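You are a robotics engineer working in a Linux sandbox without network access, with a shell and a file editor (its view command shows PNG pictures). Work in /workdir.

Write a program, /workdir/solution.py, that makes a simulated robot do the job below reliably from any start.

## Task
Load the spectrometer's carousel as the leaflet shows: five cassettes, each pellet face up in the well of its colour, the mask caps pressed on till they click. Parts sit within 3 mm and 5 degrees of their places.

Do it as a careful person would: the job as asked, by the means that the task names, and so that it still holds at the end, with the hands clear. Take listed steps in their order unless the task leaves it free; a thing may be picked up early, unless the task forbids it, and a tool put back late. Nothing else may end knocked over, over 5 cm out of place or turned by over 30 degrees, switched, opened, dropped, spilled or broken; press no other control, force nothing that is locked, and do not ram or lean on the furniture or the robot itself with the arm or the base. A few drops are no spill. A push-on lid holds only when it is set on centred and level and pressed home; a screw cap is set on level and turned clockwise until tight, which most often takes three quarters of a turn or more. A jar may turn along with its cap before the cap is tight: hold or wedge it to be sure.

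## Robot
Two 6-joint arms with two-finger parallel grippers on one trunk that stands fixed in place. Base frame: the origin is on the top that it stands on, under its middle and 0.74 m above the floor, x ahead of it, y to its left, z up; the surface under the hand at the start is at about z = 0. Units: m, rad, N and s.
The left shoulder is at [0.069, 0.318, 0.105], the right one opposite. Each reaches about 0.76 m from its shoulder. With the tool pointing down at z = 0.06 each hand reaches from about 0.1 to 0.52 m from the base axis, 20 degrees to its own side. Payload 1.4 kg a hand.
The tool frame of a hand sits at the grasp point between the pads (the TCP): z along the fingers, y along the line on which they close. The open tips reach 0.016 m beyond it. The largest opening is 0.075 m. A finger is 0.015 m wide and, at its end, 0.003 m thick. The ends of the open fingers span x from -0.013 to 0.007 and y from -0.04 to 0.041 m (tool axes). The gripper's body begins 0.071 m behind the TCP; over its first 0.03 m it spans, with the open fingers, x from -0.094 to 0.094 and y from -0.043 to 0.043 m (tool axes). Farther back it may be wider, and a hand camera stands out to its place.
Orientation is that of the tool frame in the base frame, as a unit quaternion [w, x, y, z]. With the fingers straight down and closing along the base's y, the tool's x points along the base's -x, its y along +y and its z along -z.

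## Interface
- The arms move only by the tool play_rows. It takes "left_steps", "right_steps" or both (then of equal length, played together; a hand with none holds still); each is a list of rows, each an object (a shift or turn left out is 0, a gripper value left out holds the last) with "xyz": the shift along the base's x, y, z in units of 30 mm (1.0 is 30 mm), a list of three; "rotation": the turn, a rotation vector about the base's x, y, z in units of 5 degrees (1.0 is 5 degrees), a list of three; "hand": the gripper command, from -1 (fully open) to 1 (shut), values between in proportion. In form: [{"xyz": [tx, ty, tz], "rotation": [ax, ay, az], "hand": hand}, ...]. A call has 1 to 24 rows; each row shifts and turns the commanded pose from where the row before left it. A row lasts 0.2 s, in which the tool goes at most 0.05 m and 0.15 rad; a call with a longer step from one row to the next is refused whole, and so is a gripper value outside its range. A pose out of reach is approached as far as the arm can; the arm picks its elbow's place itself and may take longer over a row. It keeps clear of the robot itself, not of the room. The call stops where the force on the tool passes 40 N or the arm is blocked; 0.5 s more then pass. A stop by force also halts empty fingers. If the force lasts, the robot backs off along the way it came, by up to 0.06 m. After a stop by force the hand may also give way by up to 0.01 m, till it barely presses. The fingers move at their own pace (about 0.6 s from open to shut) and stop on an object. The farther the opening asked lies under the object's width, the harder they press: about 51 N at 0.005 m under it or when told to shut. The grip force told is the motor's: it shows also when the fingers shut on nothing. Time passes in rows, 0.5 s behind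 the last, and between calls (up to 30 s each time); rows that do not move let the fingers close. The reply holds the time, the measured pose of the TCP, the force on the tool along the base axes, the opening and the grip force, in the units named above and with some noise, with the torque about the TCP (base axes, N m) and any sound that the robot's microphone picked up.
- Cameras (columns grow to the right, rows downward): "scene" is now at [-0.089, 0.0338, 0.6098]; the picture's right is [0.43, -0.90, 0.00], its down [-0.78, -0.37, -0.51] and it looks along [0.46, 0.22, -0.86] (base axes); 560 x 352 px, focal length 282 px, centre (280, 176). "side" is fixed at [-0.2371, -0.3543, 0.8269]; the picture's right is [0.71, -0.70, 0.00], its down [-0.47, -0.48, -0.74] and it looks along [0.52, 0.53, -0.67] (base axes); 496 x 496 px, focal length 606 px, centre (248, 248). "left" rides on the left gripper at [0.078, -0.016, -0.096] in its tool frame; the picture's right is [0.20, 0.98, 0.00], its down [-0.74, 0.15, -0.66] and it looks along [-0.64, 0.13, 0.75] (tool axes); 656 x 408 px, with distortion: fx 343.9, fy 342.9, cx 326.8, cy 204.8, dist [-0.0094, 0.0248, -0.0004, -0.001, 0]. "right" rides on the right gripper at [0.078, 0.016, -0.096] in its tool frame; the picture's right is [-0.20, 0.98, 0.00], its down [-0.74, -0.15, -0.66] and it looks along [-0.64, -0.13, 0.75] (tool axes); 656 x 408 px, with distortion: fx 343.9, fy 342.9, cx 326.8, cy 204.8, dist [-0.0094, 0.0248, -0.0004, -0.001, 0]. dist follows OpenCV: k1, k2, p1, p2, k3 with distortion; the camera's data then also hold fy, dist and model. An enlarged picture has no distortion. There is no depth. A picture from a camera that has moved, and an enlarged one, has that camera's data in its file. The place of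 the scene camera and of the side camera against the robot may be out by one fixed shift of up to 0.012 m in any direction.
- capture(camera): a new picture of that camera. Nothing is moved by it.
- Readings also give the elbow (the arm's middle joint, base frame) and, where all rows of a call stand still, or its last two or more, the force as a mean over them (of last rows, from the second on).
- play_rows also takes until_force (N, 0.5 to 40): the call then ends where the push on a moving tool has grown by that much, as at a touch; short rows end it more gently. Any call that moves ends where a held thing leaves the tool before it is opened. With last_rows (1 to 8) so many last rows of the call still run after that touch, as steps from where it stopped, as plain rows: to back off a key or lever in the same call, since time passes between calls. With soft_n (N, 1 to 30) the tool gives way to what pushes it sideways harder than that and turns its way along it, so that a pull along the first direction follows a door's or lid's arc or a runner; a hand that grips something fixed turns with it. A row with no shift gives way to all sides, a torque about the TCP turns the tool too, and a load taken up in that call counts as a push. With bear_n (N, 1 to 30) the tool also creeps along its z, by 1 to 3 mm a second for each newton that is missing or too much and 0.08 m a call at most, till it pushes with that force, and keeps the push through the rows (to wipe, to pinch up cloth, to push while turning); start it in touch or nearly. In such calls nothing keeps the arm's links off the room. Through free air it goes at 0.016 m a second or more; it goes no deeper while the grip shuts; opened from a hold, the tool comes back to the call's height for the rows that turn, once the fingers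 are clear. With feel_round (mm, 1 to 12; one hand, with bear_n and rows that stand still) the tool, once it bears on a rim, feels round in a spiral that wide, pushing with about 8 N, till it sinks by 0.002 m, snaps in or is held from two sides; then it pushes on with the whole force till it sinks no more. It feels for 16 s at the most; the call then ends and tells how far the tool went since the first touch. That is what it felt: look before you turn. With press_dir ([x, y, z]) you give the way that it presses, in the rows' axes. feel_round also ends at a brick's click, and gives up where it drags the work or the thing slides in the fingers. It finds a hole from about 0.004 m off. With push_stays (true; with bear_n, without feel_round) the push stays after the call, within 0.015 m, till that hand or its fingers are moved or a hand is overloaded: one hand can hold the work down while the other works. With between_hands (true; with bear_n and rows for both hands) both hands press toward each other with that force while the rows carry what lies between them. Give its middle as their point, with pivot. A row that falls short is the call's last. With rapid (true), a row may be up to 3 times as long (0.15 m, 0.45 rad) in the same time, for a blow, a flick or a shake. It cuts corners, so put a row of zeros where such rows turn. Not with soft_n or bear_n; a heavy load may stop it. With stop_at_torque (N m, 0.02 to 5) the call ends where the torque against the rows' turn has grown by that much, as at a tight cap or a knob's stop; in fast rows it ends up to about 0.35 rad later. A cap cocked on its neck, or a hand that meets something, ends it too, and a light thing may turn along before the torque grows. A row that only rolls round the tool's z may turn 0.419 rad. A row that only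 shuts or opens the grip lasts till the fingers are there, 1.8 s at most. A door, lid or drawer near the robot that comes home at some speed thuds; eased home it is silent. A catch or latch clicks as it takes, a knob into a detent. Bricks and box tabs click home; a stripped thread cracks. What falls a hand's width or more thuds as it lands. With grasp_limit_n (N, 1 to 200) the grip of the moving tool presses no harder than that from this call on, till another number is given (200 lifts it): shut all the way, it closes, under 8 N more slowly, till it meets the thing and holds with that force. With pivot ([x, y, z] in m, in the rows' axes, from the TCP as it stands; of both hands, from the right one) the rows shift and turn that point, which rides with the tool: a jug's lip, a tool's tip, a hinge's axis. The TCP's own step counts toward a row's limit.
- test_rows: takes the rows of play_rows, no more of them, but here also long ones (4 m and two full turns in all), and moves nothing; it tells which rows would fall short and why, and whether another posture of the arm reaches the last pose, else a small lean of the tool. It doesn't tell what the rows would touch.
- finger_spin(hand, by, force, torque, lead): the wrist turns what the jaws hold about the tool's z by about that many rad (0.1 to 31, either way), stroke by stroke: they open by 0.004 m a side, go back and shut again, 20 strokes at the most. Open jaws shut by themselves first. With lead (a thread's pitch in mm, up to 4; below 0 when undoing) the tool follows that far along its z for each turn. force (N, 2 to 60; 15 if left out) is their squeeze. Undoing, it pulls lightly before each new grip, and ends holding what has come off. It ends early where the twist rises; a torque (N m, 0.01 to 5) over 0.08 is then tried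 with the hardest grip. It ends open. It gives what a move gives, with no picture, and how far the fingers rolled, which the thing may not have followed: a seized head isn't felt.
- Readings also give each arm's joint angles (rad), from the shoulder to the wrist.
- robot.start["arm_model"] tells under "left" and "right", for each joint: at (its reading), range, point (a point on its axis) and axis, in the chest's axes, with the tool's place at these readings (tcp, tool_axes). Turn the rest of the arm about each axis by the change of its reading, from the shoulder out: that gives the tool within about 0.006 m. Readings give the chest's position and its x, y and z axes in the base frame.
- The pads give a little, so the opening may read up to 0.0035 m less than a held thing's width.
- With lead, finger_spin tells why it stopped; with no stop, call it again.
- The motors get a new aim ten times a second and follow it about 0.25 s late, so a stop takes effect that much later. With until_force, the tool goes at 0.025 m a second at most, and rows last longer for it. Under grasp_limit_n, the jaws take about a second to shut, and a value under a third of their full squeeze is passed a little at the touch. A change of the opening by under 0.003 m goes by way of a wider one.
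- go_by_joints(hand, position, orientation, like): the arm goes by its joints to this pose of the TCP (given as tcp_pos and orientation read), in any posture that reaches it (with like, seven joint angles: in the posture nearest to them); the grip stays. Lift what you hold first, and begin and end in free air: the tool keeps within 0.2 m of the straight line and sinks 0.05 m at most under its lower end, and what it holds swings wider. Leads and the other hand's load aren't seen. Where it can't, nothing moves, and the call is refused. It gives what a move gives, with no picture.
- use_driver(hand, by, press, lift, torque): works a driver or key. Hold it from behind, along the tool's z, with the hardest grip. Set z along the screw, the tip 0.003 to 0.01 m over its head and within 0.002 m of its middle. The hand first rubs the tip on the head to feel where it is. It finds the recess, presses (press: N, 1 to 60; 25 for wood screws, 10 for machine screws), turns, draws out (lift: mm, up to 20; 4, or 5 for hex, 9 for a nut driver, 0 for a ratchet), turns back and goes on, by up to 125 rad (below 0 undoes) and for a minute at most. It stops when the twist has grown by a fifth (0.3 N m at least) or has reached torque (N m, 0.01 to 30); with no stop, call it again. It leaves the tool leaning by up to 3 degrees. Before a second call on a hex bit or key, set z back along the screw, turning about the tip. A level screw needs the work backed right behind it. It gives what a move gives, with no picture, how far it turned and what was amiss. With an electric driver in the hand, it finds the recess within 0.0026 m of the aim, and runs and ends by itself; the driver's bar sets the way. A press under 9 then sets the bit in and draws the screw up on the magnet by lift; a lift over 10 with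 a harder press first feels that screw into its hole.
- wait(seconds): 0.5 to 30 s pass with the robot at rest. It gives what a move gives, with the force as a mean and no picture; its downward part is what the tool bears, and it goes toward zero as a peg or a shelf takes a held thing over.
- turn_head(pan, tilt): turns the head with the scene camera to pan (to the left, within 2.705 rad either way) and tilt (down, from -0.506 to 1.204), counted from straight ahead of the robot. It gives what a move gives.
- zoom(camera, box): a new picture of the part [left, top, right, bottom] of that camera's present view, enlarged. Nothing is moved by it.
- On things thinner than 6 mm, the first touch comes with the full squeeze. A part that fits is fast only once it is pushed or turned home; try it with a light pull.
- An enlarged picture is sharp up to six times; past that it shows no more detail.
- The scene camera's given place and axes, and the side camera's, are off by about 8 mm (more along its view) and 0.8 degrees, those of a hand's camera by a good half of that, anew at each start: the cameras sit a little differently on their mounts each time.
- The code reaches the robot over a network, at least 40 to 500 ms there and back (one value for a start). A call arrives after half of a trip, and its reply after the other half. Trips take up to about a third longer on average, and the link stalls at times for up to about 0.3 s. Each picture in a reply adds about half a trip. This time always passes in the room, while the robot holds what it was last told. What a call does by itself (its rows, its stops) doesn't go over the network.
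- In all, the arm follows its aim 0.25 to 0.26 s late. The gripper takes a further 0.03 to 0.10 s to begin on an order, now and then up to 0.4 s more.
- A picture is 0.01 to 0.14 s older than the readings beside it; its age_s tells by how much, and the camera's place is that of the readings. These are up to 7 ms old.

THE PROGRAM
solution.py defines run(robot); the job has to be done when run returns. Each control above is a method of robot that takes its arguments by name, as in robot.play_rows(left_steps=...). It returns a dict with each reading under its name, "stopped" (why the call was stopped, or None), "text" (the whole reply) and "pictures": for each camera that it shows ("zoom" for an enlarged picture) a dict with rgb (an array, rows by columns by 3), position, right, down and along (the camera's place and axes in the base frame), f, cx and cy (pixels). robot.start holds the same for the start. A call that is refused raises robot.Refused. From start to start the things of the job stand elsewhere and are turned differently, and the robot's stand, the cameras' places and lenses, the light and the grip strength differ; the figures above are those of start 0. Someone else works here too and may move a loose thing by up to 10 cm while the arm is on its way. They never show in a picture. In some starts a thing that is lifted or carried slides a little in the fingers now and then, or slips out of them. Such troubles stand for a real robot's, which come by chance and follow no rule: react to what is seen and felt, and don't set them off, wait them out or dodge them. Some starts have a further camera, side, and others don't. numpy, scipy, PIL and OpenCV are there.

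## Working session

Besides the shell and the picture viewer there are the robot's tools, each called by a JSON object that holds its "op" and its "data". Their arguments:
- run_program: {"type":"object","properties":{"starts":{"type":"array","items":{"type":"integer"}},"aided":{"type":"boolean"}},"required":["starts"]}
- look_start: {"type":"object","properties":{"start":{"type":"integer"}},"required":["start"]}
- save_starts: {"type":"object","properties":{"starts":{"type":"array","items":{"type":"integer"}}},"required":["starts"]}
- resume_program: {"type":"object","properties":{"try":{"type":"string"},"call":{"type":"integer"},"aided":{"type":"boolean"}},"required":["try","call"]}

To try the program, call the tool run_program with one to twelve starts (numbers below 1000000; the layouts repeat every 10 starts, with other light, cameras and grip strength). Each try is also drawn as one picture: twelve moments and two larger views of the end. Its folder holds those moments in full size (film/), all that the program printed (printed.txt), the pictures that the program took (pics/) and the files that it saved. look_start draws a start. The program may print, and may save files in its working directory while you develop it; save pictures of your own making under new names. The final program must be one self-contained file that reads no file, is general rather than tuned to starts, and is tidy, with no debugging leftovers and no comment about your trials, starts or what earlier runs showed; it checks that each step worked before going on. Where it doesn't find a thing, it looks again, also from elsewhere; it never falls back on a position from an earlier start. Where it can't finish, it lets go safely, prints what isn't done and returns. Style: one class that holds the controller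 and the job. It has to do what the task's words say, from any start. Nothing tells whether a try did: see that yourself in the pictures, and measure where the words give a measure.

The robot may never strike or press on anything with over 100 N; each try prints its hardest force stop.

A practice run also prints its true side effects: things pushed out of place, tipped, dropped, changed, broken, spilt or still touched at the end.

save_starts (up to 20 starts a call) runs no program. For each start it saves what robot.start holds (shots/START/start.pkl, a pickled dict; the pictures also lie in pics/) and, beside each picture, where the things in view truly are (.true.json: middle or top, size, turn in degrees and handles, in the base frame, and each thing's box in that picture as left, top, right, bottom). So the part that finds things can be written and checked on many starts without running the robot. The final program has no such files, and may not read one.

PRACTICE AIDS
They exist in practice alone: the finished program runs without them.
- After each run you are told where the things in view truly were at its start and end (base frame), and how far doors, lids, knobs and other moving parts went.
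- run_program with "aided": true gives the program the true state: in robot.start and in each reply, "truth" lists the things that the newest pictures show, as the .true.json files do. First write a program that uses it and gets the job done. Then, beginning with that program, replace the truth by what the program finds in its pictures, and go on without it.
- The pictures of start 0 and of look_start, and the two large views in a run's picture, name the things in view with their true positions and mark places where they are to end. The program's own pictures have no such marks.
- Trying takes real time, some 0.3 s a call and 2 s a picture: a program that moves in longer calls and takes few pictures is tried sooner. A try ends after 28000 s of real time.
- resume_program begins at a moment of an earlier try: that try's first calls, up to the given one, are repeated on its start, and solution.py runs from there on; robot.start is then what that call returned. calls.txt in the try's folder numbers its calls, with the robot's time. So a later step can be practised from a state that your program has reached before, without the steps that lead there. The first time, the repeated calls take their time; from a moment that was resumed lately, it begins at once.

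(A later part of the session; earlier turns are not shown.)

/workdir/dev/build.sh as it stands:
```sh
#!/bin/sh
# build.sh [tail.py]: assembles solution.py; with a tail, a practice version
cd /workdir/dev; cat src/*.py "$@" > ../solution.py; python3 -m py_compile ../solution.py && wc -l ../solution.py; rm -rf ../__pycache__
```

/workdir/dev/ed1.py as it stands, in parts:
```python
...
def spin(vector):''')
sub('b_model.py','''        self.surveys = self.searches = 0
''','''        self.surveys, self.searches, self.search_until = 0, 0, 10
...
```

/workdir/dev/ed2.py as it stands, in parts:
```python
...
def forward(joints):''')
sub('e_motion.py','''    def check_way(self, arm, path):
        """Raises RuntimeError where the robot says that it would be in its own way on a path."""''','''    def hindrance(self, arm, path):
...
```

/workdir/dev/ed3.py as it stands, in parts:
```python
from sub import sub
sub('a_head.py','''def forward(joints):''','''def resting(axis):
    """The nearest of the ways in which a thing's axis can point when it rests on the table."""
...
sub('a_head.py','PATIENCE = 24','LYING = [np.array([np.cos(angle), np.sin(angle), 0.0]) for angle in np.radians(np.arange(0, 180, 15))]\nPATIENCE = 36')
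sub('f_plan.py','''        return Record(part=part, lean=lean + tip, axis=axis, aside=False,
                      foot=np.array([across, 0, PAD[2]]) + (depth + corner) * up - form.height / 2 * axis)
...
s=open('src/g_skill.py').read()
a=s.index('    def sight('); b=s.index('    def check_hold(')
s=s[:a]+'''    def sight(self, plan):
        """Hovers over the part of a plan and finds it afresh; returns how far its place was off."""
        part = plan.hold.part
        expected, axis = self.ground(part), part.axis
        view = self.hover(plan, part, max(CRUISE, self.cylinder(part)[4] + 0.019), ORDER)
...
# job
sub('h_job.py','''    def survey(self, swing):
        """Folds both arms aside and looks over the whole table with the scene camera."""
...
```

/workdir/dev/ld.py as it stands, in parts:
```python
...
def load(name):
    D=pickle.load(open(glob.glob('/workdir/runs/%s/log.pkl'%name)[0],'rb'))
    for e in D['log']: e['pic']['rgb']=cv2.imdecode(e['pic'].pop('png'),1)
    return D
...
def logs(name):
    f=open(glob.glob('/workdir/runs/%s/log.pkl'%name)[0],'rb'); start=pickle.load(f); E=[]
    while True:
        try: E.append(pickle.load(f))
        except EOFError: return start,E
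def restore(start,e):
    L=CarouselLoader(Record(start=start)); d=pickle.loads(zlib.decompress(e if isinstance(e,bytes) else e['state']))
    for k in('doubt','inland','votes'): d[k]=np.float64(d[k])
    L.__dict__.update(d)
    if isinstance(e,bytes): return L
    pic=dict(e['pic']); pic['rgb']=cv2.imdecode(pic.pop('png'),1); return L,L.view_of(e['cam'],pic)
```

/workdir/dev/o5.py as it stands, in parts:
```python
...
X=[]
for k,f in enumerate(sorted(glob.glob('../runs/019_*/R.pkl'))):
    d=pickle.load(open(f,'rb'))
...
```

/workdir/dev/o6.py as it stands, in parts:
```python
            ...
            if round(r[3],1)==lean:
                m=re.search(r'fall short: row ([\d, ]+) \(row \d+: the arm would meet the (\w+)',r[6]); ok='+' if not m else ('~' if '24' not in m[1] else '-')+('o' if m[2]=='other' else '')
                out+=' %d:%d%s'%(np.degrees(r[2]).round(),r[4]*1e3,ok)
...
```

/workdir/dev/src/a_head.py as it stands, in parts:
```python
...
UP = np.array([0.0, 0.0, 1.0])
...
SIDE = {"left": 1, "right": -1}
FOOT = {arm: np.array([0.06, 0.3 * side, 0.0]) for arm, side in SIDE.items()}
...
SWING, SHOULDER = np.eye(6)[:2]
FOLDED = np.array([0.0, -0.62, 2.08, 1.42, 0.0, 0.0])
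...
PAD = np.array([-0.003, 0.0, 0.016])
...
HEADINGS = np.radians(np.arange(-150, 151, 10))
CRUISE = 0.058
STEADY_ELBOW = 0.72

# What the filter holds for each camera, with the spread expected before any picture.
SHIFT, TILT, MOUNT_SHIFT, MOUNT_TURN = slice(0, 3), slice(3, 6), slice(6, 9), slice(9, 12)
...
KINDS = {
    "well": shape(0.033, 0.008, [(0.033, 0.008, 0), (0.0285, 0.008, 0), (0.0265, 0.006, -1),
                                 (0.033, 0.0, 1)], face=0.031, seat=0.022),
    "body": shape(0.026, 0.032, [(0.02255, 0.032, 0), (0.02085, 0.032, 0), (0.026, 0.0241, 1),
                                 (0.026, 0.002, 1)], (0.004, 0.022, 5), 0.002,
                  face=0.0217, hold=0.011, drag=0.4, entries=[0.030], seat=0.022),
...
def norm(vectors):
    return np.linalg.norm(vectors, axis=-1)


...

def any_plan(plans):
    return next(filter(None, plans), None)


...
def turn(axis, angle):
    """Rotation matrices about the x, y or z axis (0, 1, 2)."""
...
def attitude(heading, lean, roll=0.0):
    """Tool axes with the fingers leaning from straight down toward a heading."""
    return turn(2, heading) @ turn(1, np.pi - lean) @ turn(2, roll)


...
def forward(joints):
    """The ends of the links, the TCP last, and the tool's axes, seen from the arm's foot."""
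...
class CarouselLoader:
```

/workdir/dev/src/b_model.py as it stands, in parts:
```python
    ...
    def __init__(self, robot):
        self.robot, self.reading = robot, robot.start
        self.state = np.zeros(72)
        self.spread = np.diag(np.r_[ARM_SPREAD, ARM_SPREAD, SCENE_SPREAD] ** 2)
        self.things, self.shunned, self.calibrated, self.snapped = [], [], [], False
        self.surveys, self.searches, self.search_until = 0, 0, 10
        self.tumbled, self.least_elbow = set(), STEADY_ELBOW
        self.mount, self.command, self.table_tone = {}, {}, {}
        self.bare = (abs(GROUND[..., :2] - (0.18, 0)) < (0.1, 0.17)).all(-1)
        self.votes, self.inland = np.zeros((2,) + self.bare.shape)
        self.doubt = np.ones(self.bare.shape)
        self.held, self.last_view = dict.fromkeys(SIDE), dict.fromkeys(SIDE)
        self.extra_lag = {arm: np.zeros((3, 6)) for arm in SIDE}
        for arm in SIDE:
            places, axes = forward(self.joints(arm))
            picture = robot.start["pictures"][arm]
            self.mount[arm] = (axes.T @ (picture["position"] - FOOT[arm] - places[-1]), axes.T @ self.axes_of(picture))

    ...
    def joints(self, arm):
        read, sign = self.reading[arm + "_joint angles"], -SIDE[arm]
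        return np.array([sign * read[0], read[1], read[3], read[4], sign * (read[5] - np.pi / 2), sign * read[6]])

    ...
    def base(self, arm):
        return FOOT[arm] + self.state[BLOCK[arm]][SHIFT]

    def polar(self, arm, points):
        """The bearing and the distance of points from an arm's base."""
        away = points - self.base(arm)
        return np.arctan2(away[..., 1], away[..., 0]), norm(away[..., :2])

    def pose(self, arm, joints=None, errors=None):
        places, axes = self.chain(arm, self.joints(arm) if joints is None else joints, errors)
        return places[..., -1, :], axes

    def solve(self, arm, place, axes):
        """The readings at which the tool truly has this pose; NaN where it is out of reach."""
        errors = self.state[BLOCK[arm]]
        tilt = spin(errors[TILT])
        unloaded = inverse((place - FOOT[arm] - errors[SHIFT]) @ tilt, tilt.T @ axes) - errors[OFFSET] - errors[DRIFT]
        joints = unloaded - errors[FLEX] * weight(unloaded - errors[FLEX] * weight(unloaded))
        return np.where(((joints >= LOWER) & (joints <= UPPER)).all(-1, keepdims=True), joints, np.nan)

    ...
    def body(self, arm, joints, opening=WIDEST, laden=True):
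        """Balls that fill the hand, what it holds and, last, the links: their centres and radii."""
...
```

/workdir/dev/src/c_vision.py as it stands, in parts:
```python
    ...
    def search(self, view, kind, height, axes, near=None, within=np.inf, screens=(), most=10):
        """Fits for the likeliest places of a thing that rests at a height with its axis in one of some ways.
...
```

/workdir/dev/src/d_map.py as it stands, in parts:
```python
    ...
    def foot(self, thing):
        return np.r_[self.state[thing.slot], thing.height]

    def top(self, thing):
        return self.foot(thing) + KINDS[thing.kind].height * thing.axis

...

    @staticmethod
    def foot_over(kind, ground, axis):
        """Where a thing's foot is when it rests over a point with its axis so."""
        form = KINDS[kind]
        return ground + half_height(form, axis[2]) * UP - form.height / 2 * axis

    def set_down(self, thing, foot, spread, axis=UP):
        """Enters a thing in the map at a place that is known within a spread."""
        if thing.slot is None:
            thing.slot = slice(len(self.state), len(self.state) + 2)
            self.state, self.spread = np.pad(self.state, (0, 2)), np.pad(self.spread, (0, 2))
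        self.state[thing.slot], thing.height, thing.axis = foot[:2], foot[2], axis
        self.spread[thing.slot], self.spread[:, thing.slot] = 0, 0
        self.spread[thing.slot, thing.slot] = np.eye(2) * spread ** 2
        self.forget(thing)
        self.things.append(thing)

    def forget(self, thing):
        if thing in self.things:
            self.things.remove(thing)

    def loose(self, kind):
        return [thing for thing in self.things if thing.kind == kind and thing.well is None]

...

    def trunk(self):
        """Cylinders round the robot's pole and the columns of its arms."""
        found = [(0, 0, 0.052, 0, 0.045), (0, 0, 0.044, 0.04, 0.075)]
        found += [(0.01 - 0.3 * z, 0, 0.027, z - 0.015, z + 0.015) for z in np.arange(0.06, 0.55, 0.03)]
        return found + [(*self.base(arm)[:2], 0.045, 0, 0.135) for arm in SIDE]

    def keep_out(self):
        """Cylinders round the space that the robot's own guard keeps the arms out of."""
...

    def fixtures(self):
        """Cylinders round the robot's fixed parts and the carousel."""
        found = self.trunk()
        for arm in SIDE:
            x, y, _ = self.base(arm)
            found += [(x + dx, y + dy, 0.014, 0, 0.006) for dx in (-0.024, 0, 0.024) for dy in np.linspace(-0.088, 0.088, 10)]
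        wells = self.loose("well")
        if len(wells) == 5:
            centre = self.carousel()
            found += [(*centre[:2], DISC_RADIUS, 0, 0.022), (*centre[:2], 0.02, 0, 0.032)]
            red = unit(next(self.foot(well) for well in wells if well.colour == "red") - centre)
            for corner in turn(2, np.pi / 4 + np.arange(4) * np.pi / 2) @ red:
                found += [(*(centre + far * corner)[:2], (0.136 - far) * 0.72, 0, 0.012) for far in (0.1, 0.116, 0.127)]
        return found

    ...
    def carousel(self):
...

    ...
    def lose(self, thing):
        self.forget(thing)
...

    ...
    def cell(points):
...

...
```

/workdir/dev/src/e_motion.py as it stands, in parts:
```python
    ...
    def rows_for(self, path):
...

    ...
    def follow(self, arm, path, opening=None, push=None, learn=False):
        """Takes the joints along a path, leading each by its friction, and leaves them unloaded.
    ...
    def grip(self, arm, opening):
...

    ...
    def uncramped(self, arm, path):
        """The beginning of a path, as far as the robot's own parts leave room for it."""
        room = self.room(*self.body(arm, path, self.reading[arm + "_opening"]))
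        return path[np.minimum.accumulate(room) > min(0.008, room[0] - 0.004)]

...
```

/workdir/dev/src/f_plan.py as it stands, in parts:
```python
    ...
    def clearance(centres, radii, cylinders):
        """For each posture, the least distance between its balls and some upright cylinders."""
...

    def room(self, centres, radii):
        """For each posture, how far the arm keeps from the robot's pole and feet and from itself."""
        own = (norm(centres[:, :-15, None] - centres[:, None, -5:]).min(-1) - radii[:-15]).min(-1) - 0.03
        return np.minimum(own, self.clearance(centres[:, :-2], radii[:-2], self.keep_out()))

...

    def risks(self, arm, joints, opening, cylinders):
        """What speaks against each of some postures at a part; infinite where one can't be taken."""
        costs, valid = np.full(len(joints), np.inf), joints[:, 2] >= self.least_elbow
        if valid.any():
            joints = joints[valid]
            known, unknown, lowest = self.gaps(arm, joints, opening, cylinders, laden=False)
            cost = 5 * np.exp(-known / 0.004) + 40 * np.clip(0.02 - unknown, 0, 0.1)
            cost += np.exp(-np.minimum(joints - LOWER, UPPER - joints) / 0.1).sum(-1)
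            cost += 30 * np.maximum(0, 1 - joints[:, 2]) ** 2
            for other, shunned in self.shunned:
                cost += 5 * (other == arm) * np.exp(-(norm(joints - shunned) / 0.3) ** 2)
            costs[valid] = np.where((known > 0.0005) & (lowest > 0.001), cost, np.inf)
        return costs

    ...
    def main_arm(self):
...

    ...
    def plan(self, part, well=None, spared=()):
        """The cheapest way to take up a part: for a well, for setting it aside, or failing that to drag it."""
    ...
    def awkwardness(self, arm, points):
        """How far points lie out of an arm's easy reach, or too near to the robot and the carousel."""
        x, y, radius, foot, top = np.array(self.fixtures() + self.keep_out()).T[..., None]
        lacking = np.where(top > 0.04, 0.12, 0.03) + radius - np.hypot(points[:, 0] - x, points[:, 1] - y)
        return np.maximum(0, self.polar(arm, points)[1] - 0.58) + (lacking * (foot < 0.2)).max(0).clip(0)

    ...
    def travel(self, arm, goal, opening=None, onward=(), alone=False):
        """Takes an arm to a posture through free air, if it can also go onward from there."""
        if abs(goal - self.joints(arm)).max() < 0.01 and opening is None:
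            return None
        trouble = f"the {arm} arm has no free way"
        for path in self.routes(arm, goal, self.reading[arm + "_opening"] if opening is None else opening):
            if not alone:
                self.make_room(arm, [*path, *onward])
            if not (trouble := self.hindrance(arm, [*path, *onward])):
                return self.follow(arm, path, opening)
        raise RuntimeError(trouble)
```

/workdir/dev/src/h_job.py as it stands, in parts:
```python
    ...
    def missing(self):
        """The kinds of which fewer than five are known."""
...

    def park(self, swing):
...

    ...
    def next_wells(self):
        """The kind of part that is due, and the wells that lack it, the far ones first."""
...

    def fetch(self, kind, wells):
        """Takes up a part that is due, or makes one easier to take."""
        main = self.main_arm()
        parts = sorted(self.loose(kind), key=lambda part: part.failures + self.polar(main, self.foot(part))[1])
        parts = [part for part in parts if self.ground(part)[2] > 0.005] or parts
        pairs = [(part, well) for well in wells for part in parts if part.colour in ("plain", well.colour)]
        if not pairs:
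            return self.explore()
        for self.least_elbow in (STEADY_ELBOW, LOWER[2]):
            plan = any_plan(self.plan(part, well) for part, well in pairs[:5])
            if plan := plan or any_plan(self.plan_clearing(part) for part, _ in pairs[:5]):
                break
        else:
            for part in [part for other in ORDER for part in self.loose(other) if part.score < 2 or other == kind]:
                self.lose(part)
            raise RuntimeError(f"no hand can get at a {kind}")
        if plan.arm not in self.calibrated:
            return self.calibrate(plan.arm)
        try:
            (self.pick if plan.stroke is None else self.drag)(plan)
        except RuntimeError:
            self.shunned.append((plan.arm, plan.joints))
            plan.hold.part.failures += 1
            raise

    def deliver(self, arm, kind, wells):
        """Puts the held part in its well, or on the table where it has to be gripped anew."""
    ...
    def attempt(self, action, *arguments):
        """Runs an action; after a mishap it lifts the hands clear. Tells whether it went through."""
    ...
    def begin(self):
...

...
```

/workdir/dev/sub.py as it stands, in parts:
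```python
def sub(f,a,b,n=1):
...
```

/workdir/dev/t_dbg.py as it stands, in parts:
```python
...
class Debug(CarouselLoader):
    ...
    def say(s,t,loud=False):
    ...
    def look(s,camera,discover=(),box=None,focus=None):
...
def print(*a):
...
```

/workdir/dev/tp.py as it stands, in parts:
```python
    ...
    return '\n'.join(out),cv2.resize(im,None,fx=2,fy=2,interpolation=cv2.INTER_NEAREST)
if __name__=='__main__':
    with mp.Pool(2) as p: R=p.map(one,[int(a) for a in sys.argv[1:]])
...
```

```bash
cd /workdir/dev; cat > t_scan.py <<'E'


import pickle,re
def run(robot):
    L=CarouselLoader(robot); L.begin(); L.park(0.1); R=[]; arm='left'; L.travel('right',FOLDED-SWING*1.5,alone=True)
    for opening in (0.0,0.04):
        L.grip(arm,opening)
        for y in (0.3,0.352,0.40):
            for head in (0,30,-30,60,-60,90,-90):
                for lean in (0,-0.2,-0.4,-0.6,-0.8,-0.9):
                    for roll in ((0,1.57,-1.57) if opening==0 else (0,)):
                        axes=attitude(np.radians(head),lean,roll)
                        xs=np.linspace(0.17,0.09,21); tips=np.c_[xs,0*xs+y,0*xs+0.006]
                        q=L.solve(arm,tips-axes@PAD,np.tile(axes,(21,1,1))); ok=np.isfinite(q).all(-1)
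                        n=21 if ok.all() else np.argmin(ok)
                        if n<6: continue
                        q=q[:n]; up=L.solve(arm,tips[0]+0.08*UP+(0.03,0,0)-axes@PAD,axes)
                        if not np.isfinite(up).all(): up=q[0]-0.2*SHOULDER
                        path=[L.command[arm],(L.command[arm]+up)/2,up,(up+q[0])/2,*q]
                        try: t=robot.test_rows(left_steps=L.rows_for(path))['text']
                        except robot.Refused as e: t='refused '+str(e)
                        R.append((opening,y,head,lean,roll,np.array(path),t))
    pickle.dump(R,open('R.pkl','wb')); print(len(R))
E
./build.sh t_scan.py
```

```text
1730 ../solution.py
```

{"op": "run_program", "data": {"starts": [10], "aided": true}}

```text
start 10: the program ran to its end; ended at 88 s after 466 calls; force stops 0; side effects: none; picture: runs/023_start10/film.png
truly, at the start (base frame, m): cassette body middle [0.195, 0.449, 0.016], turned 84.0 degrees; pellet support middle [0.309, 0.548, 0.02], turned -110.0 degrees; red ore pellet middle [0.114, 0.092, 0.006], turned -127.0 degrees; cassette body middle [0.311, 0.653, 0.016], turned -99.0 degrees; pellet support middle [0.454, 0.652, 0.02], turned -24.0 degrees; white ore pellet middle [0.342, -0.016, 0.006], turned -166.0 degrees; cassette body middle [0.219, 0.687, 0.016], turned -163.0 degrees; pellet support middle [0.114, 0.51, 0.02], turned 167.0 degrees; orange ore pellet middle [0.449, 0.301, 0.006], turned -168.0 degrees; cassette body middle [0.304, 0.471, 0.016], turned -119.0 degrees; pellet support middle [0.433, 0.72, 0.02], turned 152.0 degrees; black ore pellet middle [0.242, 0.046, 0.006], turned 112.0 degrees; cassette body middle [0.399, 0.473, 0.016], turned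 77.0 degrees; pellet support middle [0.281, 0.769, 0.02], turned 156.0 degrees; green ore pellet middle [0.314, 0.178, 0.006], turned 65.0 degrees; mask cap middle [0.145, 0.175, 0.015], turned 150.0 degrees
truly, at the end (base frame, m): cassette body middle [0.195, 0.449, 0.016], turned 84.0 degrees; pellet support middle [0.309, 0.548, 0.02], turned -110.0 degrees; red ore pellet middle [0.114, 0.092, 0.006], turned -127.0 degrees; cassette body middle [0.311, 0.653, 0.016], turned -99.0 degrees; pellet support middle [0.454, 0.652, 0.02], turned -24.0 degrees; white ore pellet middle [0.342, -0.016, 0.006], turned -166.0 degrees; cassette body middle [0.219, 0.687, 0.016], turned -163.0 degrees; pellet support middle [0.114, 0.51, 0.02], turned 167.0 degrees; orange ore pellet middle [0.449, 0.301, 0.006], turned -168.0 degrees; cassette body middle [0.304, 0.471, 0.016], turned -119.0 degrees; pellet support middle [0.433, 0.72, 0.02], turned 152.0 degrees; black ore pellet middle [0.242, 0.046, 0.006], turned 112.0 degrees; cassette body middle [0.399, 0.473, 0.016], turned 77.0 degrees; pellet support middle [0.281, 0.769, 0.02], turned 156.0 degrees; green ore pellet middle [0.314, 0.178, 0.006], turned 65.0 degrees; mask cap middle [0.145, 0.175, 0.015], turned 150.0 degrees
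452
```

```bash
cd /workdir/dev; cat > o7.py <<'E'
from ld import *
import re
R=pickle.load(open('../runs/023_start10/R.pkl','rb'))
start=pickle.load(open('../shots/10/start.pkl','rb')); L=CarouselLoader(Record(start=start))
from collections import defaultdict
T=defaultdict(str)
for op,y,head,lean,roll,path,t in R:
    m=re.search(r'fall short: row ([\d, ]+) \(row \d+: ([^;]*);',t)
    if not m: k=len(path)-1; s='ok%d'%(170-4*(k-4))
    else:
        r=int(m[1].split(',')[0]); k=r-1; s='%d'%(170-4*(k-4)) if r>4 else 'x'
        if 'body' not in m[2]: s+='?'
    if s[0]!='x': s+='/%d'%(L.room(*L.body('left',path[k:k+1],op))[0]*1e3)
    T[op,y,roll,head]+=' %.1f:%-8s'%(lean,s)
for k in sorted(T):
    if k[1]==.352 or k[0]>0: print(k,T[k])
E
python3 o7.py
```

```text
(0.0, 0.352, -1.57, -90)  0.0:x        -0.2:x        -0.4:x        -0.6:x        -0.8:x        -0.9:x       
(0.0, 0.352, -1.57, -60)  0.0:x        -0.2:x        -0.4:162/8    -0.6:130/8    -0.8:106/-11  -0.9:126/-6  
(0.0, 0.352, -1.57, -30)  0.0:146/-7   -0.2:122/-5   -0.4:106/-3   -0.6:98/-9    -0.8:ok90/-15 -0.9:ok90/-15
(0.0, 0.352, -1.57, 0)  0.0:150/13   -0.2:130/11   -0.4:110/3    -0.6:94/-10   -0.8:ok90/-13 -0.9:ok90/-12
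(0.0, 0.352, -1.57, 30)  0.0:158/3    -0.2:138/5    -0.4:114/-6   -0.6:106/-8   -0.8:98/-12   -0.9:98/-11  
(0.0, 0.352, -1.57, 60)  0.0:x        -0.2:146/0    -0.4:138/0    -0.6:130/-2   -0.8:118/-9   -0.9:118/-7  
(0.0, 0.352, -1.57, 90)  -0.6:x        -0.8:x        -0.9:x       
(0.0, 0.352, 0, -90)  0.0:166/12   -0.2:166/12   -0.4:162/8    -0.6:154/0    -0.8:146/-7   -0.9:150/-3  
(0.0, 0.352, 0, -60)  0.0:150/9    -0.2:146/8    -0.4:138/5    -0.6:130/5    -0.8:142/12   -0.9:142/9   
(0.0, 0.352, 0, -30)  0.0:150/14   -0.2:134/2    -0.4:146/2    -0.6:146/11   -0.8:134/8    -0.9:126/6   
(0.0, 0.352, 0, 0)  0.0:x        -0.2:x        -0.4:166/4    -0.6:138/0    -0.8:118/2    -0.9:106/-1  
(0.0, 0.352, 0, 30)  0.0:x        -0.2:x        -0.4:158/5    -0.6:130/1    -0.8:106/-1   -0.9:94/-12  
(0.0, 0.352, 0, 60)  0.0:146/-7   -0.2:134/-7   -0.4:126/2    -0.6:114/3    -0.8:102/-6   -0.9:98/-9   
(0.0, 0.352, 0, 90)  0.0:150/13   -0.2:118/-3   -0.4:118/-3   -0.6:118/-6   -0.8:118/-3   -0.9:114/-8  
(0.0, 0.352, 1.57, -60)  -0.8:x        -0.9:x       
(0.0, 0.352, 1.57, -30)  -0.4:x        -0.6:150/13   -0.8:130/13   -0.9:118/8   
(0.0, 0.352, 1.57, 0)  0.0:166/12   -0.2:146/11   -0.4:126/9    -0.6:110/3    -0.8:ok90/-13 -0.9:ok90/-12
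(0.0, 0.352, 1.57, 30)  0.0:150/9    -0.2:130/11   -0.4:110/0    -0.6:98/-9    -0.8:94/-11   -0.9:ok90/-14
(0.0, 0.352, 1.57, 60)  0.0:150/14   -0.2:130/12   -0.4:110/0    -0.6:106/-3   -0.8:102/-7   -0.9:102/-7  
(0.0, 0.352, 1.57, 90)  0.0:x        -0.2:x        -0.4:114/1    -0.6:110/-3   -0.8:110/-2   -0.9:114/1   
(0.04, 0.3, 0, -90)  0.0:170/16   -0.2:166/13   -0.4:158/4    -0.6:150/-2   -0.8:154/0    -0.9:158/4   
(0.04, 0.3, 0, -60)  0.0:166/16   -0.2:154/-1   -0.4:162/3    -0.6:158/8    -0.8:146/5    -0.9:142/6   
(0.04, 0.3, 0, -30)  0.0:x        -0.2:x        -0.4:x        -0.6:154/1    -0.8:134/3    -0.9:126/1   
(0.04, 0.3, 0, 0)  0.0:x        -0.2:x        -0.4:170/3    -0.6:146/3    -0.8:126/6    -0.9:114/4   
(0.04, 0.3, 0, 30)  0.0:162/-5   -0.2:142/-6   -0.4:134/2    -0.6:126/5    -0.8:114/-3   -0.9:106/-10 
(0.04, 0.3, 0, 60)  0.0:170/20   -0.2:154/16   -0.4:134/2    -0.6:118/-9   -0.8:118/-9   -0.9:118/-8  
(0.04, 0.3, 0, 90)  0.0:x        -0.2:170/16   -0.4:162/8    -0.6:150/-2   -0.8:150/-2   -0.9:150/-3  
(0.04, 0.352, 0, -90)  0.0:x        -0.2:170/16   -0.4:162/8    -0.6:154/0    -0.8:150/-3   -0.9:150/-3  
(0.04, 0.352, 0, -60)  0.0:158/15   -0.2:150/11   -0.4:146/11   -0.6:138/8    -0.8:142/12   -0.9:142/9   
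(0.04, 0.352, 0, -30)  0.0:154/15   -0.2:142/3    -0.4:146/2    -0.6:146/11   -0.8:134/8    -0.9:126/5   
(0.04, 0.352, 0, 0)  0.0:x        -0.2:x        -0.4:166/4    -0.6:138/0    -0.8:118/2    -0.9:106/-3  
(0.04, 0.352, 0, 30)  0.0:x        -0.2:x        -0.4:158/5    -0.6:130/1    -0.8:106/-11  -0.9:98/-17  
(0.04, 0.352, 0, 60)  0.0:146/-7   -0.2:134/-7   -0.4:126/-5   -0.6:122/-6   -0.8:118/-8   -0.9:114/-12 
(0.04, 0.352, 0, 90)  0.0:154/11   -0.2:138/-3   -0.4:142/0    -0.6:142/0    -0.8:138/-3   -0.9:134/-6  
(0.04, 0.4, 0, -90)  -0.2:x        -0.4:162/8    -0.6:154/1    -0.8:150/-3   -0.9:146/-7  
(0.04, 0.4, 0, -60)  0.0:134/0    -0.2:134/0    -0.4:130/0    -0.6:126/-2   -0.8:122/-3   -0.9:118/-6  
(0.04, 0.4, 0, -30)  0.0:130/0    -0.2:122/-1   -0.4:114/-6   -0.6:110/-9   -0.8:106/-11  -0.9:102/-13 
(0.04, 0.4, 0, 0)  0.0:114/1    -0.2:106/-6   -0.4:102/-9   -0.6:94/-12   -0.8:ok90/-14 -0.9:ok90/-13
(0.04, 0.4, 0, 30)  0.0:x        -0.2:162/6    -0.4:122/4    -0.6:ok90/-9  -0.8:ok90/-8  -0.9:ok90/-7 
(0.04, 0.4, 0, 60)  0.0:154/-2   -0.2:138/2    -0.4:114/1    -0.6:ok90/-9  -0.8:ok90/-8  -0.9:ok90/-7 
(0.04, 0.4, 0, 90)  0.0:134/0    -0.2:126/-1   -0.4:114/-6   -0.6:102/-12  -0.8:ok90/-14 -0.9:ok90/-13
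```

```bash
cd /workdir/dev; cat > o8.py <<'E'
from ld import *
import re,collections
from scipy.optimize import least_squares
start=pickle.load(open('../shots/10/start.pkl','rb')); L=CarouselLoader(Record(start=start))
X=[]
for k,f in enumerate(sorted(glob.glob('../runs/019_*/R.pkl'))):
    d=pickle.load(open(f,'rb'))
    for z,p,t in d['R']:
        m=re.search(r'fall short: row ([\d, ]+) \(row \d+: the arm would meet the (\w+)',t)
        if not m: X+= [(k,.075,1,*q) for q in p[[19,23]]]; continue
        r=int(m[1].split(',')[0])-1
        if r<8: continue
        X.append((k,.075,1,*p[r-1]))
        if m[2]=='robot': X.append((k,.075,-1,*p[r]))
for op,y,head,lean,roll,path,t in pickle.load(open('../runs/023_start10/R.pkl','rb')):
    m=re.search(r'fall short: row ([\d, ]+) \(row \d+: ([^;]*);',t)
    if not m: X.append((3,op,1,*path[-1])); continue
    r=int(m[1].split(',')[0])
    if r>4 and 'body' in m[2]: X+=[(3,op,1,*path[r-1]),(3,op,-1,*path[r])]
X=np.array(X); K=X[:,0].astype(int); Y=X[:,2]; Q=X[:,3:]; OP=X[:,1]
P,A=forward(Q); near=norm(P[:,-1,:2])<.22; 
X,K,Y,Q,OP,P,A=[a[near] for a in (X,K,Y,Q,OP,P,A)]; print(len(X),(Y<0).sum(),np.bincount(K))
def seg(c,a,b):
    d=b-a; t=np.clip(((c-a)*d).sum(-1)/(d*d).sum(-1),0,1); return norm(c-a-t[...,None]*d)
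def cyl(c,r,z0,z1):
    d=np.stack([norm(c[...,:2])-r,np.maximum(z0-c[...,2],c[...,2]-z1)],-1); return norm(np.maximum(d,0))+np.minimum(d.max(-1),0)
def box(c,mid,half):
    d=abs(c-mid)-half; return norm(np.maximum(d,0))+np.minimum(d.max(-1),0)
# free balls in the tool frame: x,y,z,r ; mirrored in y; first ones ride on the fingers
B0=np.array([(-.003,.003,.01,.004),(-.015,.01,-.02,.012),(-.005,.015,-.05,.012),(-.04,.015,-.045,.012),
   (-.085,.028,-.073,.018),(-.003,.028,-.073,.018),(-.044,0,-.11,.034),(-.044,0,-.16,.034),(.04,0,-.12,.014)])
CAM=np.array([(.091,-.019,-.111,.019),(.091,.0,-.111,.019)])
T0=np.array([.045,.06, .036,.1,.01, .035,.02,.105,.03, .03])
x0=np.r_[B0.ravel(),CAM.ravel(),T0]
def gap(x,parts=False):
    B=x[:B0.size].reshape(-1,4); Cm=x[B0.size:B0.size+CAM.size].reshape(-1,4); f=x[B0.size+CAM.size:]
    b=np.tile(B[:,:3],(len(Q),1,1)); b[:,:4,1]+=OP[:,None]/2
    b=np.concatenate([b,b*(1,-1,1),np.tile(Cm[:,:3],(len(Q),1,1))],1); r=np.r_[B[:,3],B[:,3],Cm[:,3]]
    C=P[:,-1:]+b@A.transpose(0,2,1); loc=C@turn(2,Q[:,0])
    g=[cyl(C,f[0],-1,f[1])-r, box(C,0,f[2:5])-r, seg(loc,np.array([f[6],-f[8],f[7]]),np.array([f[6],f[8],f[7]]))-r-f[5], seg(C,P[:,:1],P[:,1:2])-r-f[9]]
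    return g if parts else np.concatenate(g,1).min(1)
def res(x):
    g=gap(x)*Y; u=np.logaddexp(0,-g/.002); return np.r_[np.sqrt(np.log1p(u)*2+1e-9),(x-x0)/.012]
def rep(x):
    g=gap(x); print('err',np.mean(g*Y<0),np.mean(g*Y<-.003),np.mean(g*Y<-.006),np.mean(g*Y<-.01))
    print(x[:B0.size+CAM.size].reshape(-1,4)*1e3,x[B0.size+CAM.size:]*1e3)
    G=np.stack(gap(x,True),1).reshape(len(Q),-1); w=G.argmin(1); n=len(B0)*2+len(CAM)
    print(collections.Counter((int(a//n),int(a%n%len(B0) if a%n<2*len(B0) else 20+a%n-2*len(B0))) for a in w[Y<0]).most_common(16))
if __name__=='__main__':
    rep(x0); x=least_squares(res,x0,x_scale=.01,max_nfev=40).x; rep(x)
E
export OMP_NUM_THREADS=1 OPENBLAS_NUM_THREADS=1; time python3 o8.py
```

```text
2932 996 [702 766 763 701]
err 0.3049113233287858 0.22612551159618008 0.16234652114597545 0.11971350613915416
[[  -3.    3.   10.    4.]
 [ -15.   10.  -20.   12.]
 [  -5.   15.  -50.   12.]
 [ -40.   15.  -45.   12.]
 [ -85.   28.  -73.   18.]
 [  -3.   28.  -73.   18.]
 [ -44.    0. -110.   34.]
 [ -44.    0. -160.   34.]
 [  40.    0. -120.   14.]
 [  91.  -19. -111.   19.]
 [  91.    0. -111.   19.]] [ 45.  60.  36. 100.  10.  35.  20. 105.  30.  30.]
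[((2, 2), 153), ((1, 0), 133), ((3, 20), 125), ((2, 20), 114), ((2, 21), 98), ((2, 5), 95), ((3, 21), 82), ((2, 1), 36), ((2, 3), 32), ((1, 1), 26), ((2, 4), 25), ((0, 0), 20), ((1, 3), 11), ((2, 0), 10), ((2, 8), 6), ((0, 20), 5)]
err 0.16814461118690313 0.06753069577080491 0.03547066848567531 0.029331514324693043
[[  14.    10.1   -7.3    4.9]
 [  -8.    -0.   -23.4   28.9]
 [  -0.2   18.5  -64.2   21.4]
 [ -52.8   -3.4  -67.3   43.4]
 [ -76.9   13.8  -77.1   40.6]
 [  -5.3   32.5  -73.8   21.8]
 [ -48.8    8.8  -96.9   39.8]
 [ -44.2   -2.7 -160.    36.7]
 [  33.2    3.3 -119.7   18.1]
 [  80.3  -18.5 -112.5   27.9]
 [  82.3  -19.3 -113.6   28. ]] [ 28.2  60.7  24.4  92.7  56.4  40.3  13.2 105.    0.   29.4]
[((3, 21), 190), ((1, 1), 177), ((2, 2), 126), ((2, 21), 108), ((2, 5), 71), ((1, 0), 60), ((2, 1), 47), ((1, 3), 42), ((2, 20), 36), ((2, 3), 27), ((1, 2), 26), ((2, 4), 19), ((3, 20), 12), ((1, 21), 11), ((1, 4), 9), ((2, 0), 6)]
real	0m59.768s
user	0m49.922s
sys	0m9.775s
```

```bash
cd /workdir/dev; cat > o9.py <<'E'
exec(open('o8.py').read().split("P,A=forward(Q)")[0])
P,A=forward(Q); P=P+FOOT['left']; near=norm(P[:,-1,:2]-FOOT['left'][:2])<.22
def seg(c,a,b):
    d=b-a; t=np.clip(((c-a)*d).sum(-1)/(d*d).sum(-1),0,1); return norm(c-a-t[...,None]*d)
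B0=np.array([(-.008,0,-.023,.029),(0,.018,-.064,.021),(-.07,.014,-.075,.04),(-.005,.03,-.074,.022),(-.044,0,-.11,.04),(.033,0,-.12,.018),(.081,-.019,-.113,.028),(-.044,0,-.16,.037)])
T0=np.array([.07,.03,.026, .105,.045, .029, .01,-.155,.027, 0,.02,.05, .04,.05,.04, 0,0,0,0])
x0=np.r_[B0.ravel(),T0]
def gap(x,parts=False):
    B=x[:B0.size].reshape(-1,4); f=x[B0.size:]
    b=np.tile(B[:,:3],(len(Q),1,1)); b[:,:2,1]+=OP[:,None]/2
    b=np.concatenate([b,b[:,:4]*(1,-1,1)],1); r=np.r_[B[:,3],B[:4,3]]
    C=P[:,-1:]+b@A.transpose(0,2,1)
    Ls=np.stack([P[:,4],P[:,2],(P[:,2]+P[:,1])/2,P[:,1]],1); rl=np.array([f[12],f[13],f[14],f[14]])
    g=[seg(C,P[:,:1],P[:,1:2])-r-f[5]]
    C=np.concatenate([C,Ls],1); r=np.r_[r,rl]; g[0]=np.pad(g[0],((0,0),(0,4)),constant_values=1)
    sh=np.array([[0,0,0],[f[15],f[16],0],[f[17],f[18],0],[0,0,0]])[K][:,None]*0
    g+=[np.minimum(*[seg(C,F+(0,-f[0],f[1]),F+(0,f[0],f[1])) for F in FOOT.values()])-r-f[2], np.minimum(*[seg(C,F,F+(0,0,f[3])) for F in FOOT.values()])-r-f[4],
        seg(C-sh,np.array([f[6],0,0]),np.array([f[7],0,.55]))-r-f[8], norm(C-sh-[f[9],0,f[10]])-r-f[11]]
    return g if parts else np.concatenate(g,1).min(1)
def res(x):
    g=gap(x)*Y; u=np.logaddexp(0,-g/.002); return np.r_[np.sqrt(np.log1p(u)*2+1e-9),(x-x0)/.008]
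def rep(x):
    g=gap(x)
    for nm,s in(('near',near),('far',~near)): print(nm,s.sum(),'err',*['%.3f'%np.mean((g*Y)[s]<-t) for t in(0,.003,.006,.01)],' missed',*['%.3f'%np.mean(g[s&(Y<0)]>t) for t in(0,.003,.006,.01)],' false',*['%.3f'%np.mean(g[s&(Y>0)]<-t) for t in(0,.003,.006,.01)])
    print(x[:B0.size].reshape(-1,4)*1e3,x[B0.size:]*1e3)
    G=np.stack(gap(x,True),1).reshape(len(Q),-1); w=G.argmin(1); n=16
    print(collections.Counter((int(a//n),int(a%n)) for a in w[Y<0]).most_common(24))
rep(x0); x=least_squares(res,x0,x_scale=.01,max_nfev=30).x; rep(x)
g=np.concatenate([L.room(*L.body('left',Q[OP==o],o)) for o in(0,.04,.075)]); y=np.concatenate([Y[OP==o] for o in(0,.04,.075)]); print('old',*['%.3f'%np.mean((g*y)<-t) for t in(0,.003,.006,.01)])
E
export OMP_NUM_THREADS=1 OPENBLAS_NUM_THREADS=1; time python3 o9.py
```

```text
near 2932 err 0.255 0.164 0.096 0.050  missed 0.621 0.413 0.235 0.124  false 0.067 0.036 0.025 0.012
far 1883 err 0.192 0.159 0.116 0.079  missed 0.420 0.361 0.276 0.206  false 0.130 0.105 0.072 0.044
[[  -8.    0.  -23.   29.]
 [   0.   18.  -64.   21.]
 [ -70.   14.  -75.   40.]
 [  -5.   30.  -74.   22.]
 [ -44.    0. -110.   40.]
 [  33.    0. -120.   18.]
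 [  81.  -19. -113.   28.]
 [ -44.    0. -160.   37.]] [  70.   30.   26.  105.   45.   29.   10. -155.   27.    0.   20.   50.   40.   50.   40.    0.    0.    0.    0.]
[((0, 6), 251), ((1, 0), 128), ((1, 8), 114), ((2, 6), 90), ((3, 10), 81), ((3, 6), 79), ((2, 0), 57), ((4, 8), 55), ((2, 9), 48), ((3, 2), 47), ((0, 9), 40), ((0, 1), 37), ((2, 1), 37), ((3, 8), 34), ((3, 9), 23), ((1, 6), 21), ((0, 8), 20), ((4, 0), 20), ((0, 10), 19), ((0, 11), 18), ((3, 1), 17), ((0, 3), 16), ((0, 0), 15), ((3, 0), 15)]
near 2932 err 0.186 0.084 0.035 0.020  missed 0.268 0.116 0.047 0.022  false 0.143 0.068 0.029 0.019
far 1883 err 0.130 0.068 0.036 0.013  missed 0.358 0.226 0.127 0.057  false 0.068 0.025 0.011 0.001
[[  -5.7   -0.9   -8.8   24.1]
 [  -8.6    7.3  -60.7   31.6]
 [ -77.8   44.3  -73.    30.6]
 [  -4.5   33.   -72.    18.2]
 [ -44.    -0.  -110.    40. ]
 [  28.    -9.  -124.4   13.5]
 [  81.9  -18.4 -116.5   23.7]
 [ -43.5   -0.8 -160.    37.9]] [  72.4   44.    29.9  105.    23.1   36.5   30.4 -166.4   15.9   -0.4   22.4   47.8   41.6   47.9   32.     0.     0.     0.     0. ]
[((0, 6), 305), ((1, 8), 152), ((1, 0), 102), ((3, 10), 85), ((0, 9), 76), ((0, 1), 71), ((3, 6), 70), ((3, 2), 52), ((4, 8), 51), ((1, 6), 34), ((0, 10), 34), ((1, 1), 33), ((1, 10), 32), ((3, 9), 30), ((3, 8), 27), ((0, 11), 27), ((4, 0), 24), ((0, 3), 24), ((1, 9), 23), ((3, 1), 21), ((0, 0), 19), ((1, 2), 17), ((0, 8), 16), ((0, 2), 16)]
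old 0.241 0.160 0.104 0.044
real	1m2.853s
user	0m55.552s
sys	0m7.247s
```

```bash
cd /workdir/dev; python3 - <<'E'
from sub import sub
sub('a_head.py','''CRUISE = 0.058
''','''CRUISE = 0.058
''')
sub('a_head.py','''# What the filter holds''','''# The robot's own guard: balls (x, y, z, radius) on one side of the hand, the first two on its finger, are
# kept from rods (end, end, radius) in the pole and the feet.
GUARDED = np.array([(-6, 0, -9, 24), (-9, 7, -61, 32), (-78, 44, -73, 31), (-5, 33, -72, 18),
                    (-44, 0, -110, 40), (-44, 0, -160, 38)]) / 1000
OWN_PARTS = [((0.03, 0, 0), (-0.166, 0, 0.55), 0.016), ((0, 0, 0.02), (0, 0, 0.024), 0.047)]
OWN_PARTS += [(foot + (0, -0.072, 0.044), foot + (0, 0.072, 0.044), 0.03) for foot in FOOT.values()]
OWN_PARTS += [(foot, foot + 0.105 * UP, 0.025) for foot in FOOT.values()]

# What the filter holds''')
sub('a_head.py','''def any_plan(''','''def from_rod(points, start, end):
    """The distances of points from a straight piece between two ends."""
    along = np.subtract(end, start)
    share = ((points - start) * along).sum(-1) / (along * along).sum(-1)
    return norm(points - start - share.clip(0, 1)[..., None] * along)


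def any_plan(''')
s=open('src/f_plan.py').read()
a=s.index('    def room('); b=s.index('    def risks(')
s=s[:a]+'''    @staticmethod
    def room(arm, joints, opening):
        """For each posture, how far the arm keeps from the robot's own parts, as the robot's guard reckons it."""
        balls = GUARDED + np.outer(np.arange(len(GUARDED)) < 2, (0, opening / 2, 0, 0))
        balls = np.vstack([balls, balls * (1, -1, 1, 1), (0.082, -0.018 * SIDE[arm], -0.117, 0.024)])
        places, axes = forward(joints)
        places = places + FOOT[arm]
        hand = places[:, -1:] + balls[:, :3] @ np.swapaxes(axes, -1, -2)
        centres = np.hstack([hand, places[:, 4:5], np.linspace(places[:, 2], places[:, 1], 5, axis=1)])
        radii = np.r_[balls[:, 3], 0.042, 0.048, [0.033] * 4]
        gaps = [from_rod(centres, start, end) - radii - radius for start, end, radius in OWN_PARTS]
        return np.hstack([*gaps, from_rod(hand, places[:, :1], places[:, 1:2]) - balls[:, 3] - 0.037]).min(1)

    def gaps(self, arm, joints, opening, cylinders, laden=True):
        """For each posture: the gap to known things, to ground never seen bare, and the lowest height."""
        centres, radii = self.body(arm, joints, opening, laden)
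        centres, radii = centres[:, :-2], radii[:-2]
        room = self.room(arm, joints, opening) - self.guard_margin
        known = np.minimum(self.clearance(centres, radii, cylinders), room / 2)
        unknown = (centres[..., 2] / 6 - self.inland[self.cell(centres)] - radii).min(-1)
        return known, unknown, (centres[..., 2] - radii - 0.003 * (radii > 0)).min(-1)

'''+s[b:]
open('src/f_plan.py','w').write(s)
sub('f_plan.py','np.array(self.fixtures() + self.keep_out())','np.array(self.fixtures())')
sub('f_plan.py','''                return self.follow(arm, path, opening)
        raise''','''                return self.follow(arm, path, opening)
        self.guard_margin += 0.003
        raise''')
sub('e_motion.py','''self.room(*self.body(arm, path, self.reading[arm + "_opening"]))''','''self.room(arm, path, self.reading[arm + "_opening"])''')
s=open('src/d_map.py').read()
a=s.index('    def trunk('); b=s.index('        for arm in SIDE:\n            x, y, _ = self.base')
s=s[:a]+'''    def fixtures(self):
        """Cylinders round the robot's pole, the columns and plates of its arms, and the carousel."""
        found = [(0, 0, 0.052, 0, 0.045), (0, 0, 0.044, 0.04, 0.075)]
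        found += [(0.01 - 0.3 * z, 0, 0.027, z - 0.015, z + 0.015) for z in np.arange(0.06, 0.55, 0.03)]
'''+s[b:]
s=s.replace('''            x, y, _ = self.base(arm)
''','''            x, y, _ = self.base(arm)
            found.append((x, y, 0.045, 0, 0.135))
''')
open('src/d_map.py','w').write(s)
sub('b_model.py','self.tumbled, self.least_elbow = set(), STEADY_ELBOW','self.tumbled, self.least_elbow, self.guard_margin = set(), STEADY_ELBOW, 0.0')
sub('h_job.py','''                self.lose(part)
            raise RuntimeError(f"no hand''','''                self.lose(part)
            self.guard_margin = 0.0
            raise RuntimeError(f"no hand''')
sub('h_job.py','''            plan.hold.part.failures += 1
            raise
''','''            plan.hold.part.failures += 1
            raise
        self.guard_margin = 0.0
''')
E
grep -n "trunk\|keep_out" src/*.py
cat > o10.py <<'E'
exec(open('o8.py').read().split("P,A=forward(Q)")[0])
g=np.concatenate([L.room('left',Q[OP==o],o) for o in(0,.04,.075)]); y=np.concatenate([Y[OP==o] for o in(0,.04,.075)]); print('err',*['%.3f'%np.mean((g*y)<-t) for t in(0,.003,.006,.01)])
E
python3 o10.py; cat tq2.py
```

```text
err 0.163 0.082 0.038 0.017
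from ld import *
np.set_printoptions(precision=2,suppress=True,linewidth=200)
def d(L,p):
    if not p: return 'NONE'
    q=p.joints; pl,ax=L.pose(p.arm,q)
    return '%s %s c%.1f lean %.2f %s'%(p.arm[0],'drag %s'%(p.stroke*1e3) if p.stroke is not None else 'aside' if p.hold.aside else 'direct',p.cost,np.arccos(-ax[2,2]),q)
for n in sys.argv[1:]:
    start,E=logs(n); L=restore(start,pickle.load(open('../runs/%s/end.pkl'%n,'rb'))); L.shunned=[]
    print('==',n,L.held)
    for a in SIDE:
        if L.held[a]:
            h=L.held[a]; L.held[a]=held_as(h.part,h.foot,h.axis); t=time.time(); p=L.plan_aside(a); print('aside',L.held[a].lean,p and (p.spot,p.fall),time.time()-t); L.held[a]=None
    kind,wells=L.next_wells()
    for part in L.loose(kind):
        t=time.time(); p=L.plan(part,wells[0]); print(kind,part.colour,L.foot(part),d(L,p),'%.1fs'%(time.time()-t))
        if p:
            t=time.time(); lo=L.lookouts(p,part,CRUISE); print('   lookouts',[(L.pose(p.arm,j)[0]-L.pose(p.arm,p.joints)[0])*1e3 for j in lo],[len(list(L.routes(p.arm,j,p.opening))) for j in lo],'%.1fs'%(time.time()-t))
```

```bash
cd /workdir/dev; export OMP_NUM_THREADS=1 OPENBLAS_NUM_THREADS=1; cat > x1.py <<'E'
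from ld import *
exec(open('tq2.py').read().split('for n in')[0])
n='022_start16'; start,E=logs(n); L=restore(start,pickle.load(open('../runs/%s/end.pkl'%n,'rb'))); L.shunned=[]; L.guard_margin=0
kind,wells=L.next_wells(); part=[p for p in L.loose('pellet') if p.colour=='black'][0]
for m in (0,.003,.006,.009,.012):
    L.guard_margin=m; t=time.time(); p=L.plan(part,wells[0]); print(m,d(L,p),'%.1fs'%(time.time()-t),p and L.room(p.arm,p.joints[None],p.opening)*1e3, p and (L.pose(p.arm,p.joints)[0]+L.pose(p.arm,p.joints)[1]@PAD-L.top(part))*1e3)
E
python3 x1.py
```

```text
0 l aside c11.2 lean 0.60 [ 0.84  0.2   2.33  1.26  0.08 -0.12] 0.3s [1.02] [-1.84 -2.74 -3.25]
0.003 l drag [22.29 33.21 -0.  ] c23.5 lean 0.60 [ 0.31 -0.01  2.43  1.31 -0.31 -1.09] 6.7s [16.68] [-5.57 -8.3  -0.  ]
0.006 l drag [22.29 33.21 -0.  ] c23.7 lean 0.60 [ 0.46  0.02  2.41  1.33 -0.26 -1.18] 6.5s [17.35] [-5.57 -8.3  -0.  ]
0.009 l drag [22.29 33.21 -0.  ] c24.0 lean 0.60 [ 0.46  0.02  2.41  1.33 -0.26 -1.18] 6.7s [17.35] [-5.57 -8.3  -0.  ]
0.012 l drag [22.29 33.21 -0.  ] c24.4 lean 0.75 [ 0.25  0.16  2.37  1.37 -0.34 -1.18] 6.7s [20.78] [-5.57 -8.3  -0.  ]
```

```bash
cd /workdir/dev; cat > t_h1.py <<'E'


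def ready(L):
    L.attempt(L.begin)
    for _ in range(20):
        if L.loose('well') and L.main_arm() in L.calibrated and not L.missing(): break
        L.attempt(L.advance)
def truth(L,name): return np.array([t for t in L.robot.truth if name in t['name']][0]['centre'])*1e3
def run(robot):
    L=Debug(robot)
    try:
        ready(L)
        well=[w for w in L.loose('well') if w.colour=='black']
        for k in range(8):
            L.attempt(L.fetch,'pellet',well)
            L.say('black at %s'%truth(L,'black'),True)
            if L.held['left']: L.attempt(L.set_aside,'left'); break
        for col in ('green','orange'):
          for force,lean,roll in ((1,.6,1.57),(2.5,.6,1.57),(5,.6,1.57),(2.5,.3,0),(2.5,0,0)):
            p=[p for p in L.loose('pellet') if p.colour==col][0]; KINDS['pellet'].drag=force
            b=L.polar('left',L.foot(p))[0]; way=turn(2,b)[:,0]*(1 if L.polar('left',L.foot(p))[1]<(.22 if col=='green' else .40) else -1)
            ax=attitude(b,lean*(-1 if col=='green' else 1),roll); q=L.solve('left',L.top(p)-0.005*way-ax@PAD,ax); t0=truth(L,col)
            ok=L.attempt(L.drag,Record(arm='left',hold=Record(part=p),opening=0,cost=0,joints=q,stroke=.025*way))
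            L.say('%s f %.1f lean %.1f roll %.1f ok %s want %s got %s'%(col,force,lean,roll,ok,25*way,truth(L,col)-t0),True); L.look('left')
    except Exception: L.say(traceback.format_exc()); print(traceback.format_exc()[-600:])
E
./build.sh t_dbg.py t_h1.py
```

```text
1837 ../solution.py
```

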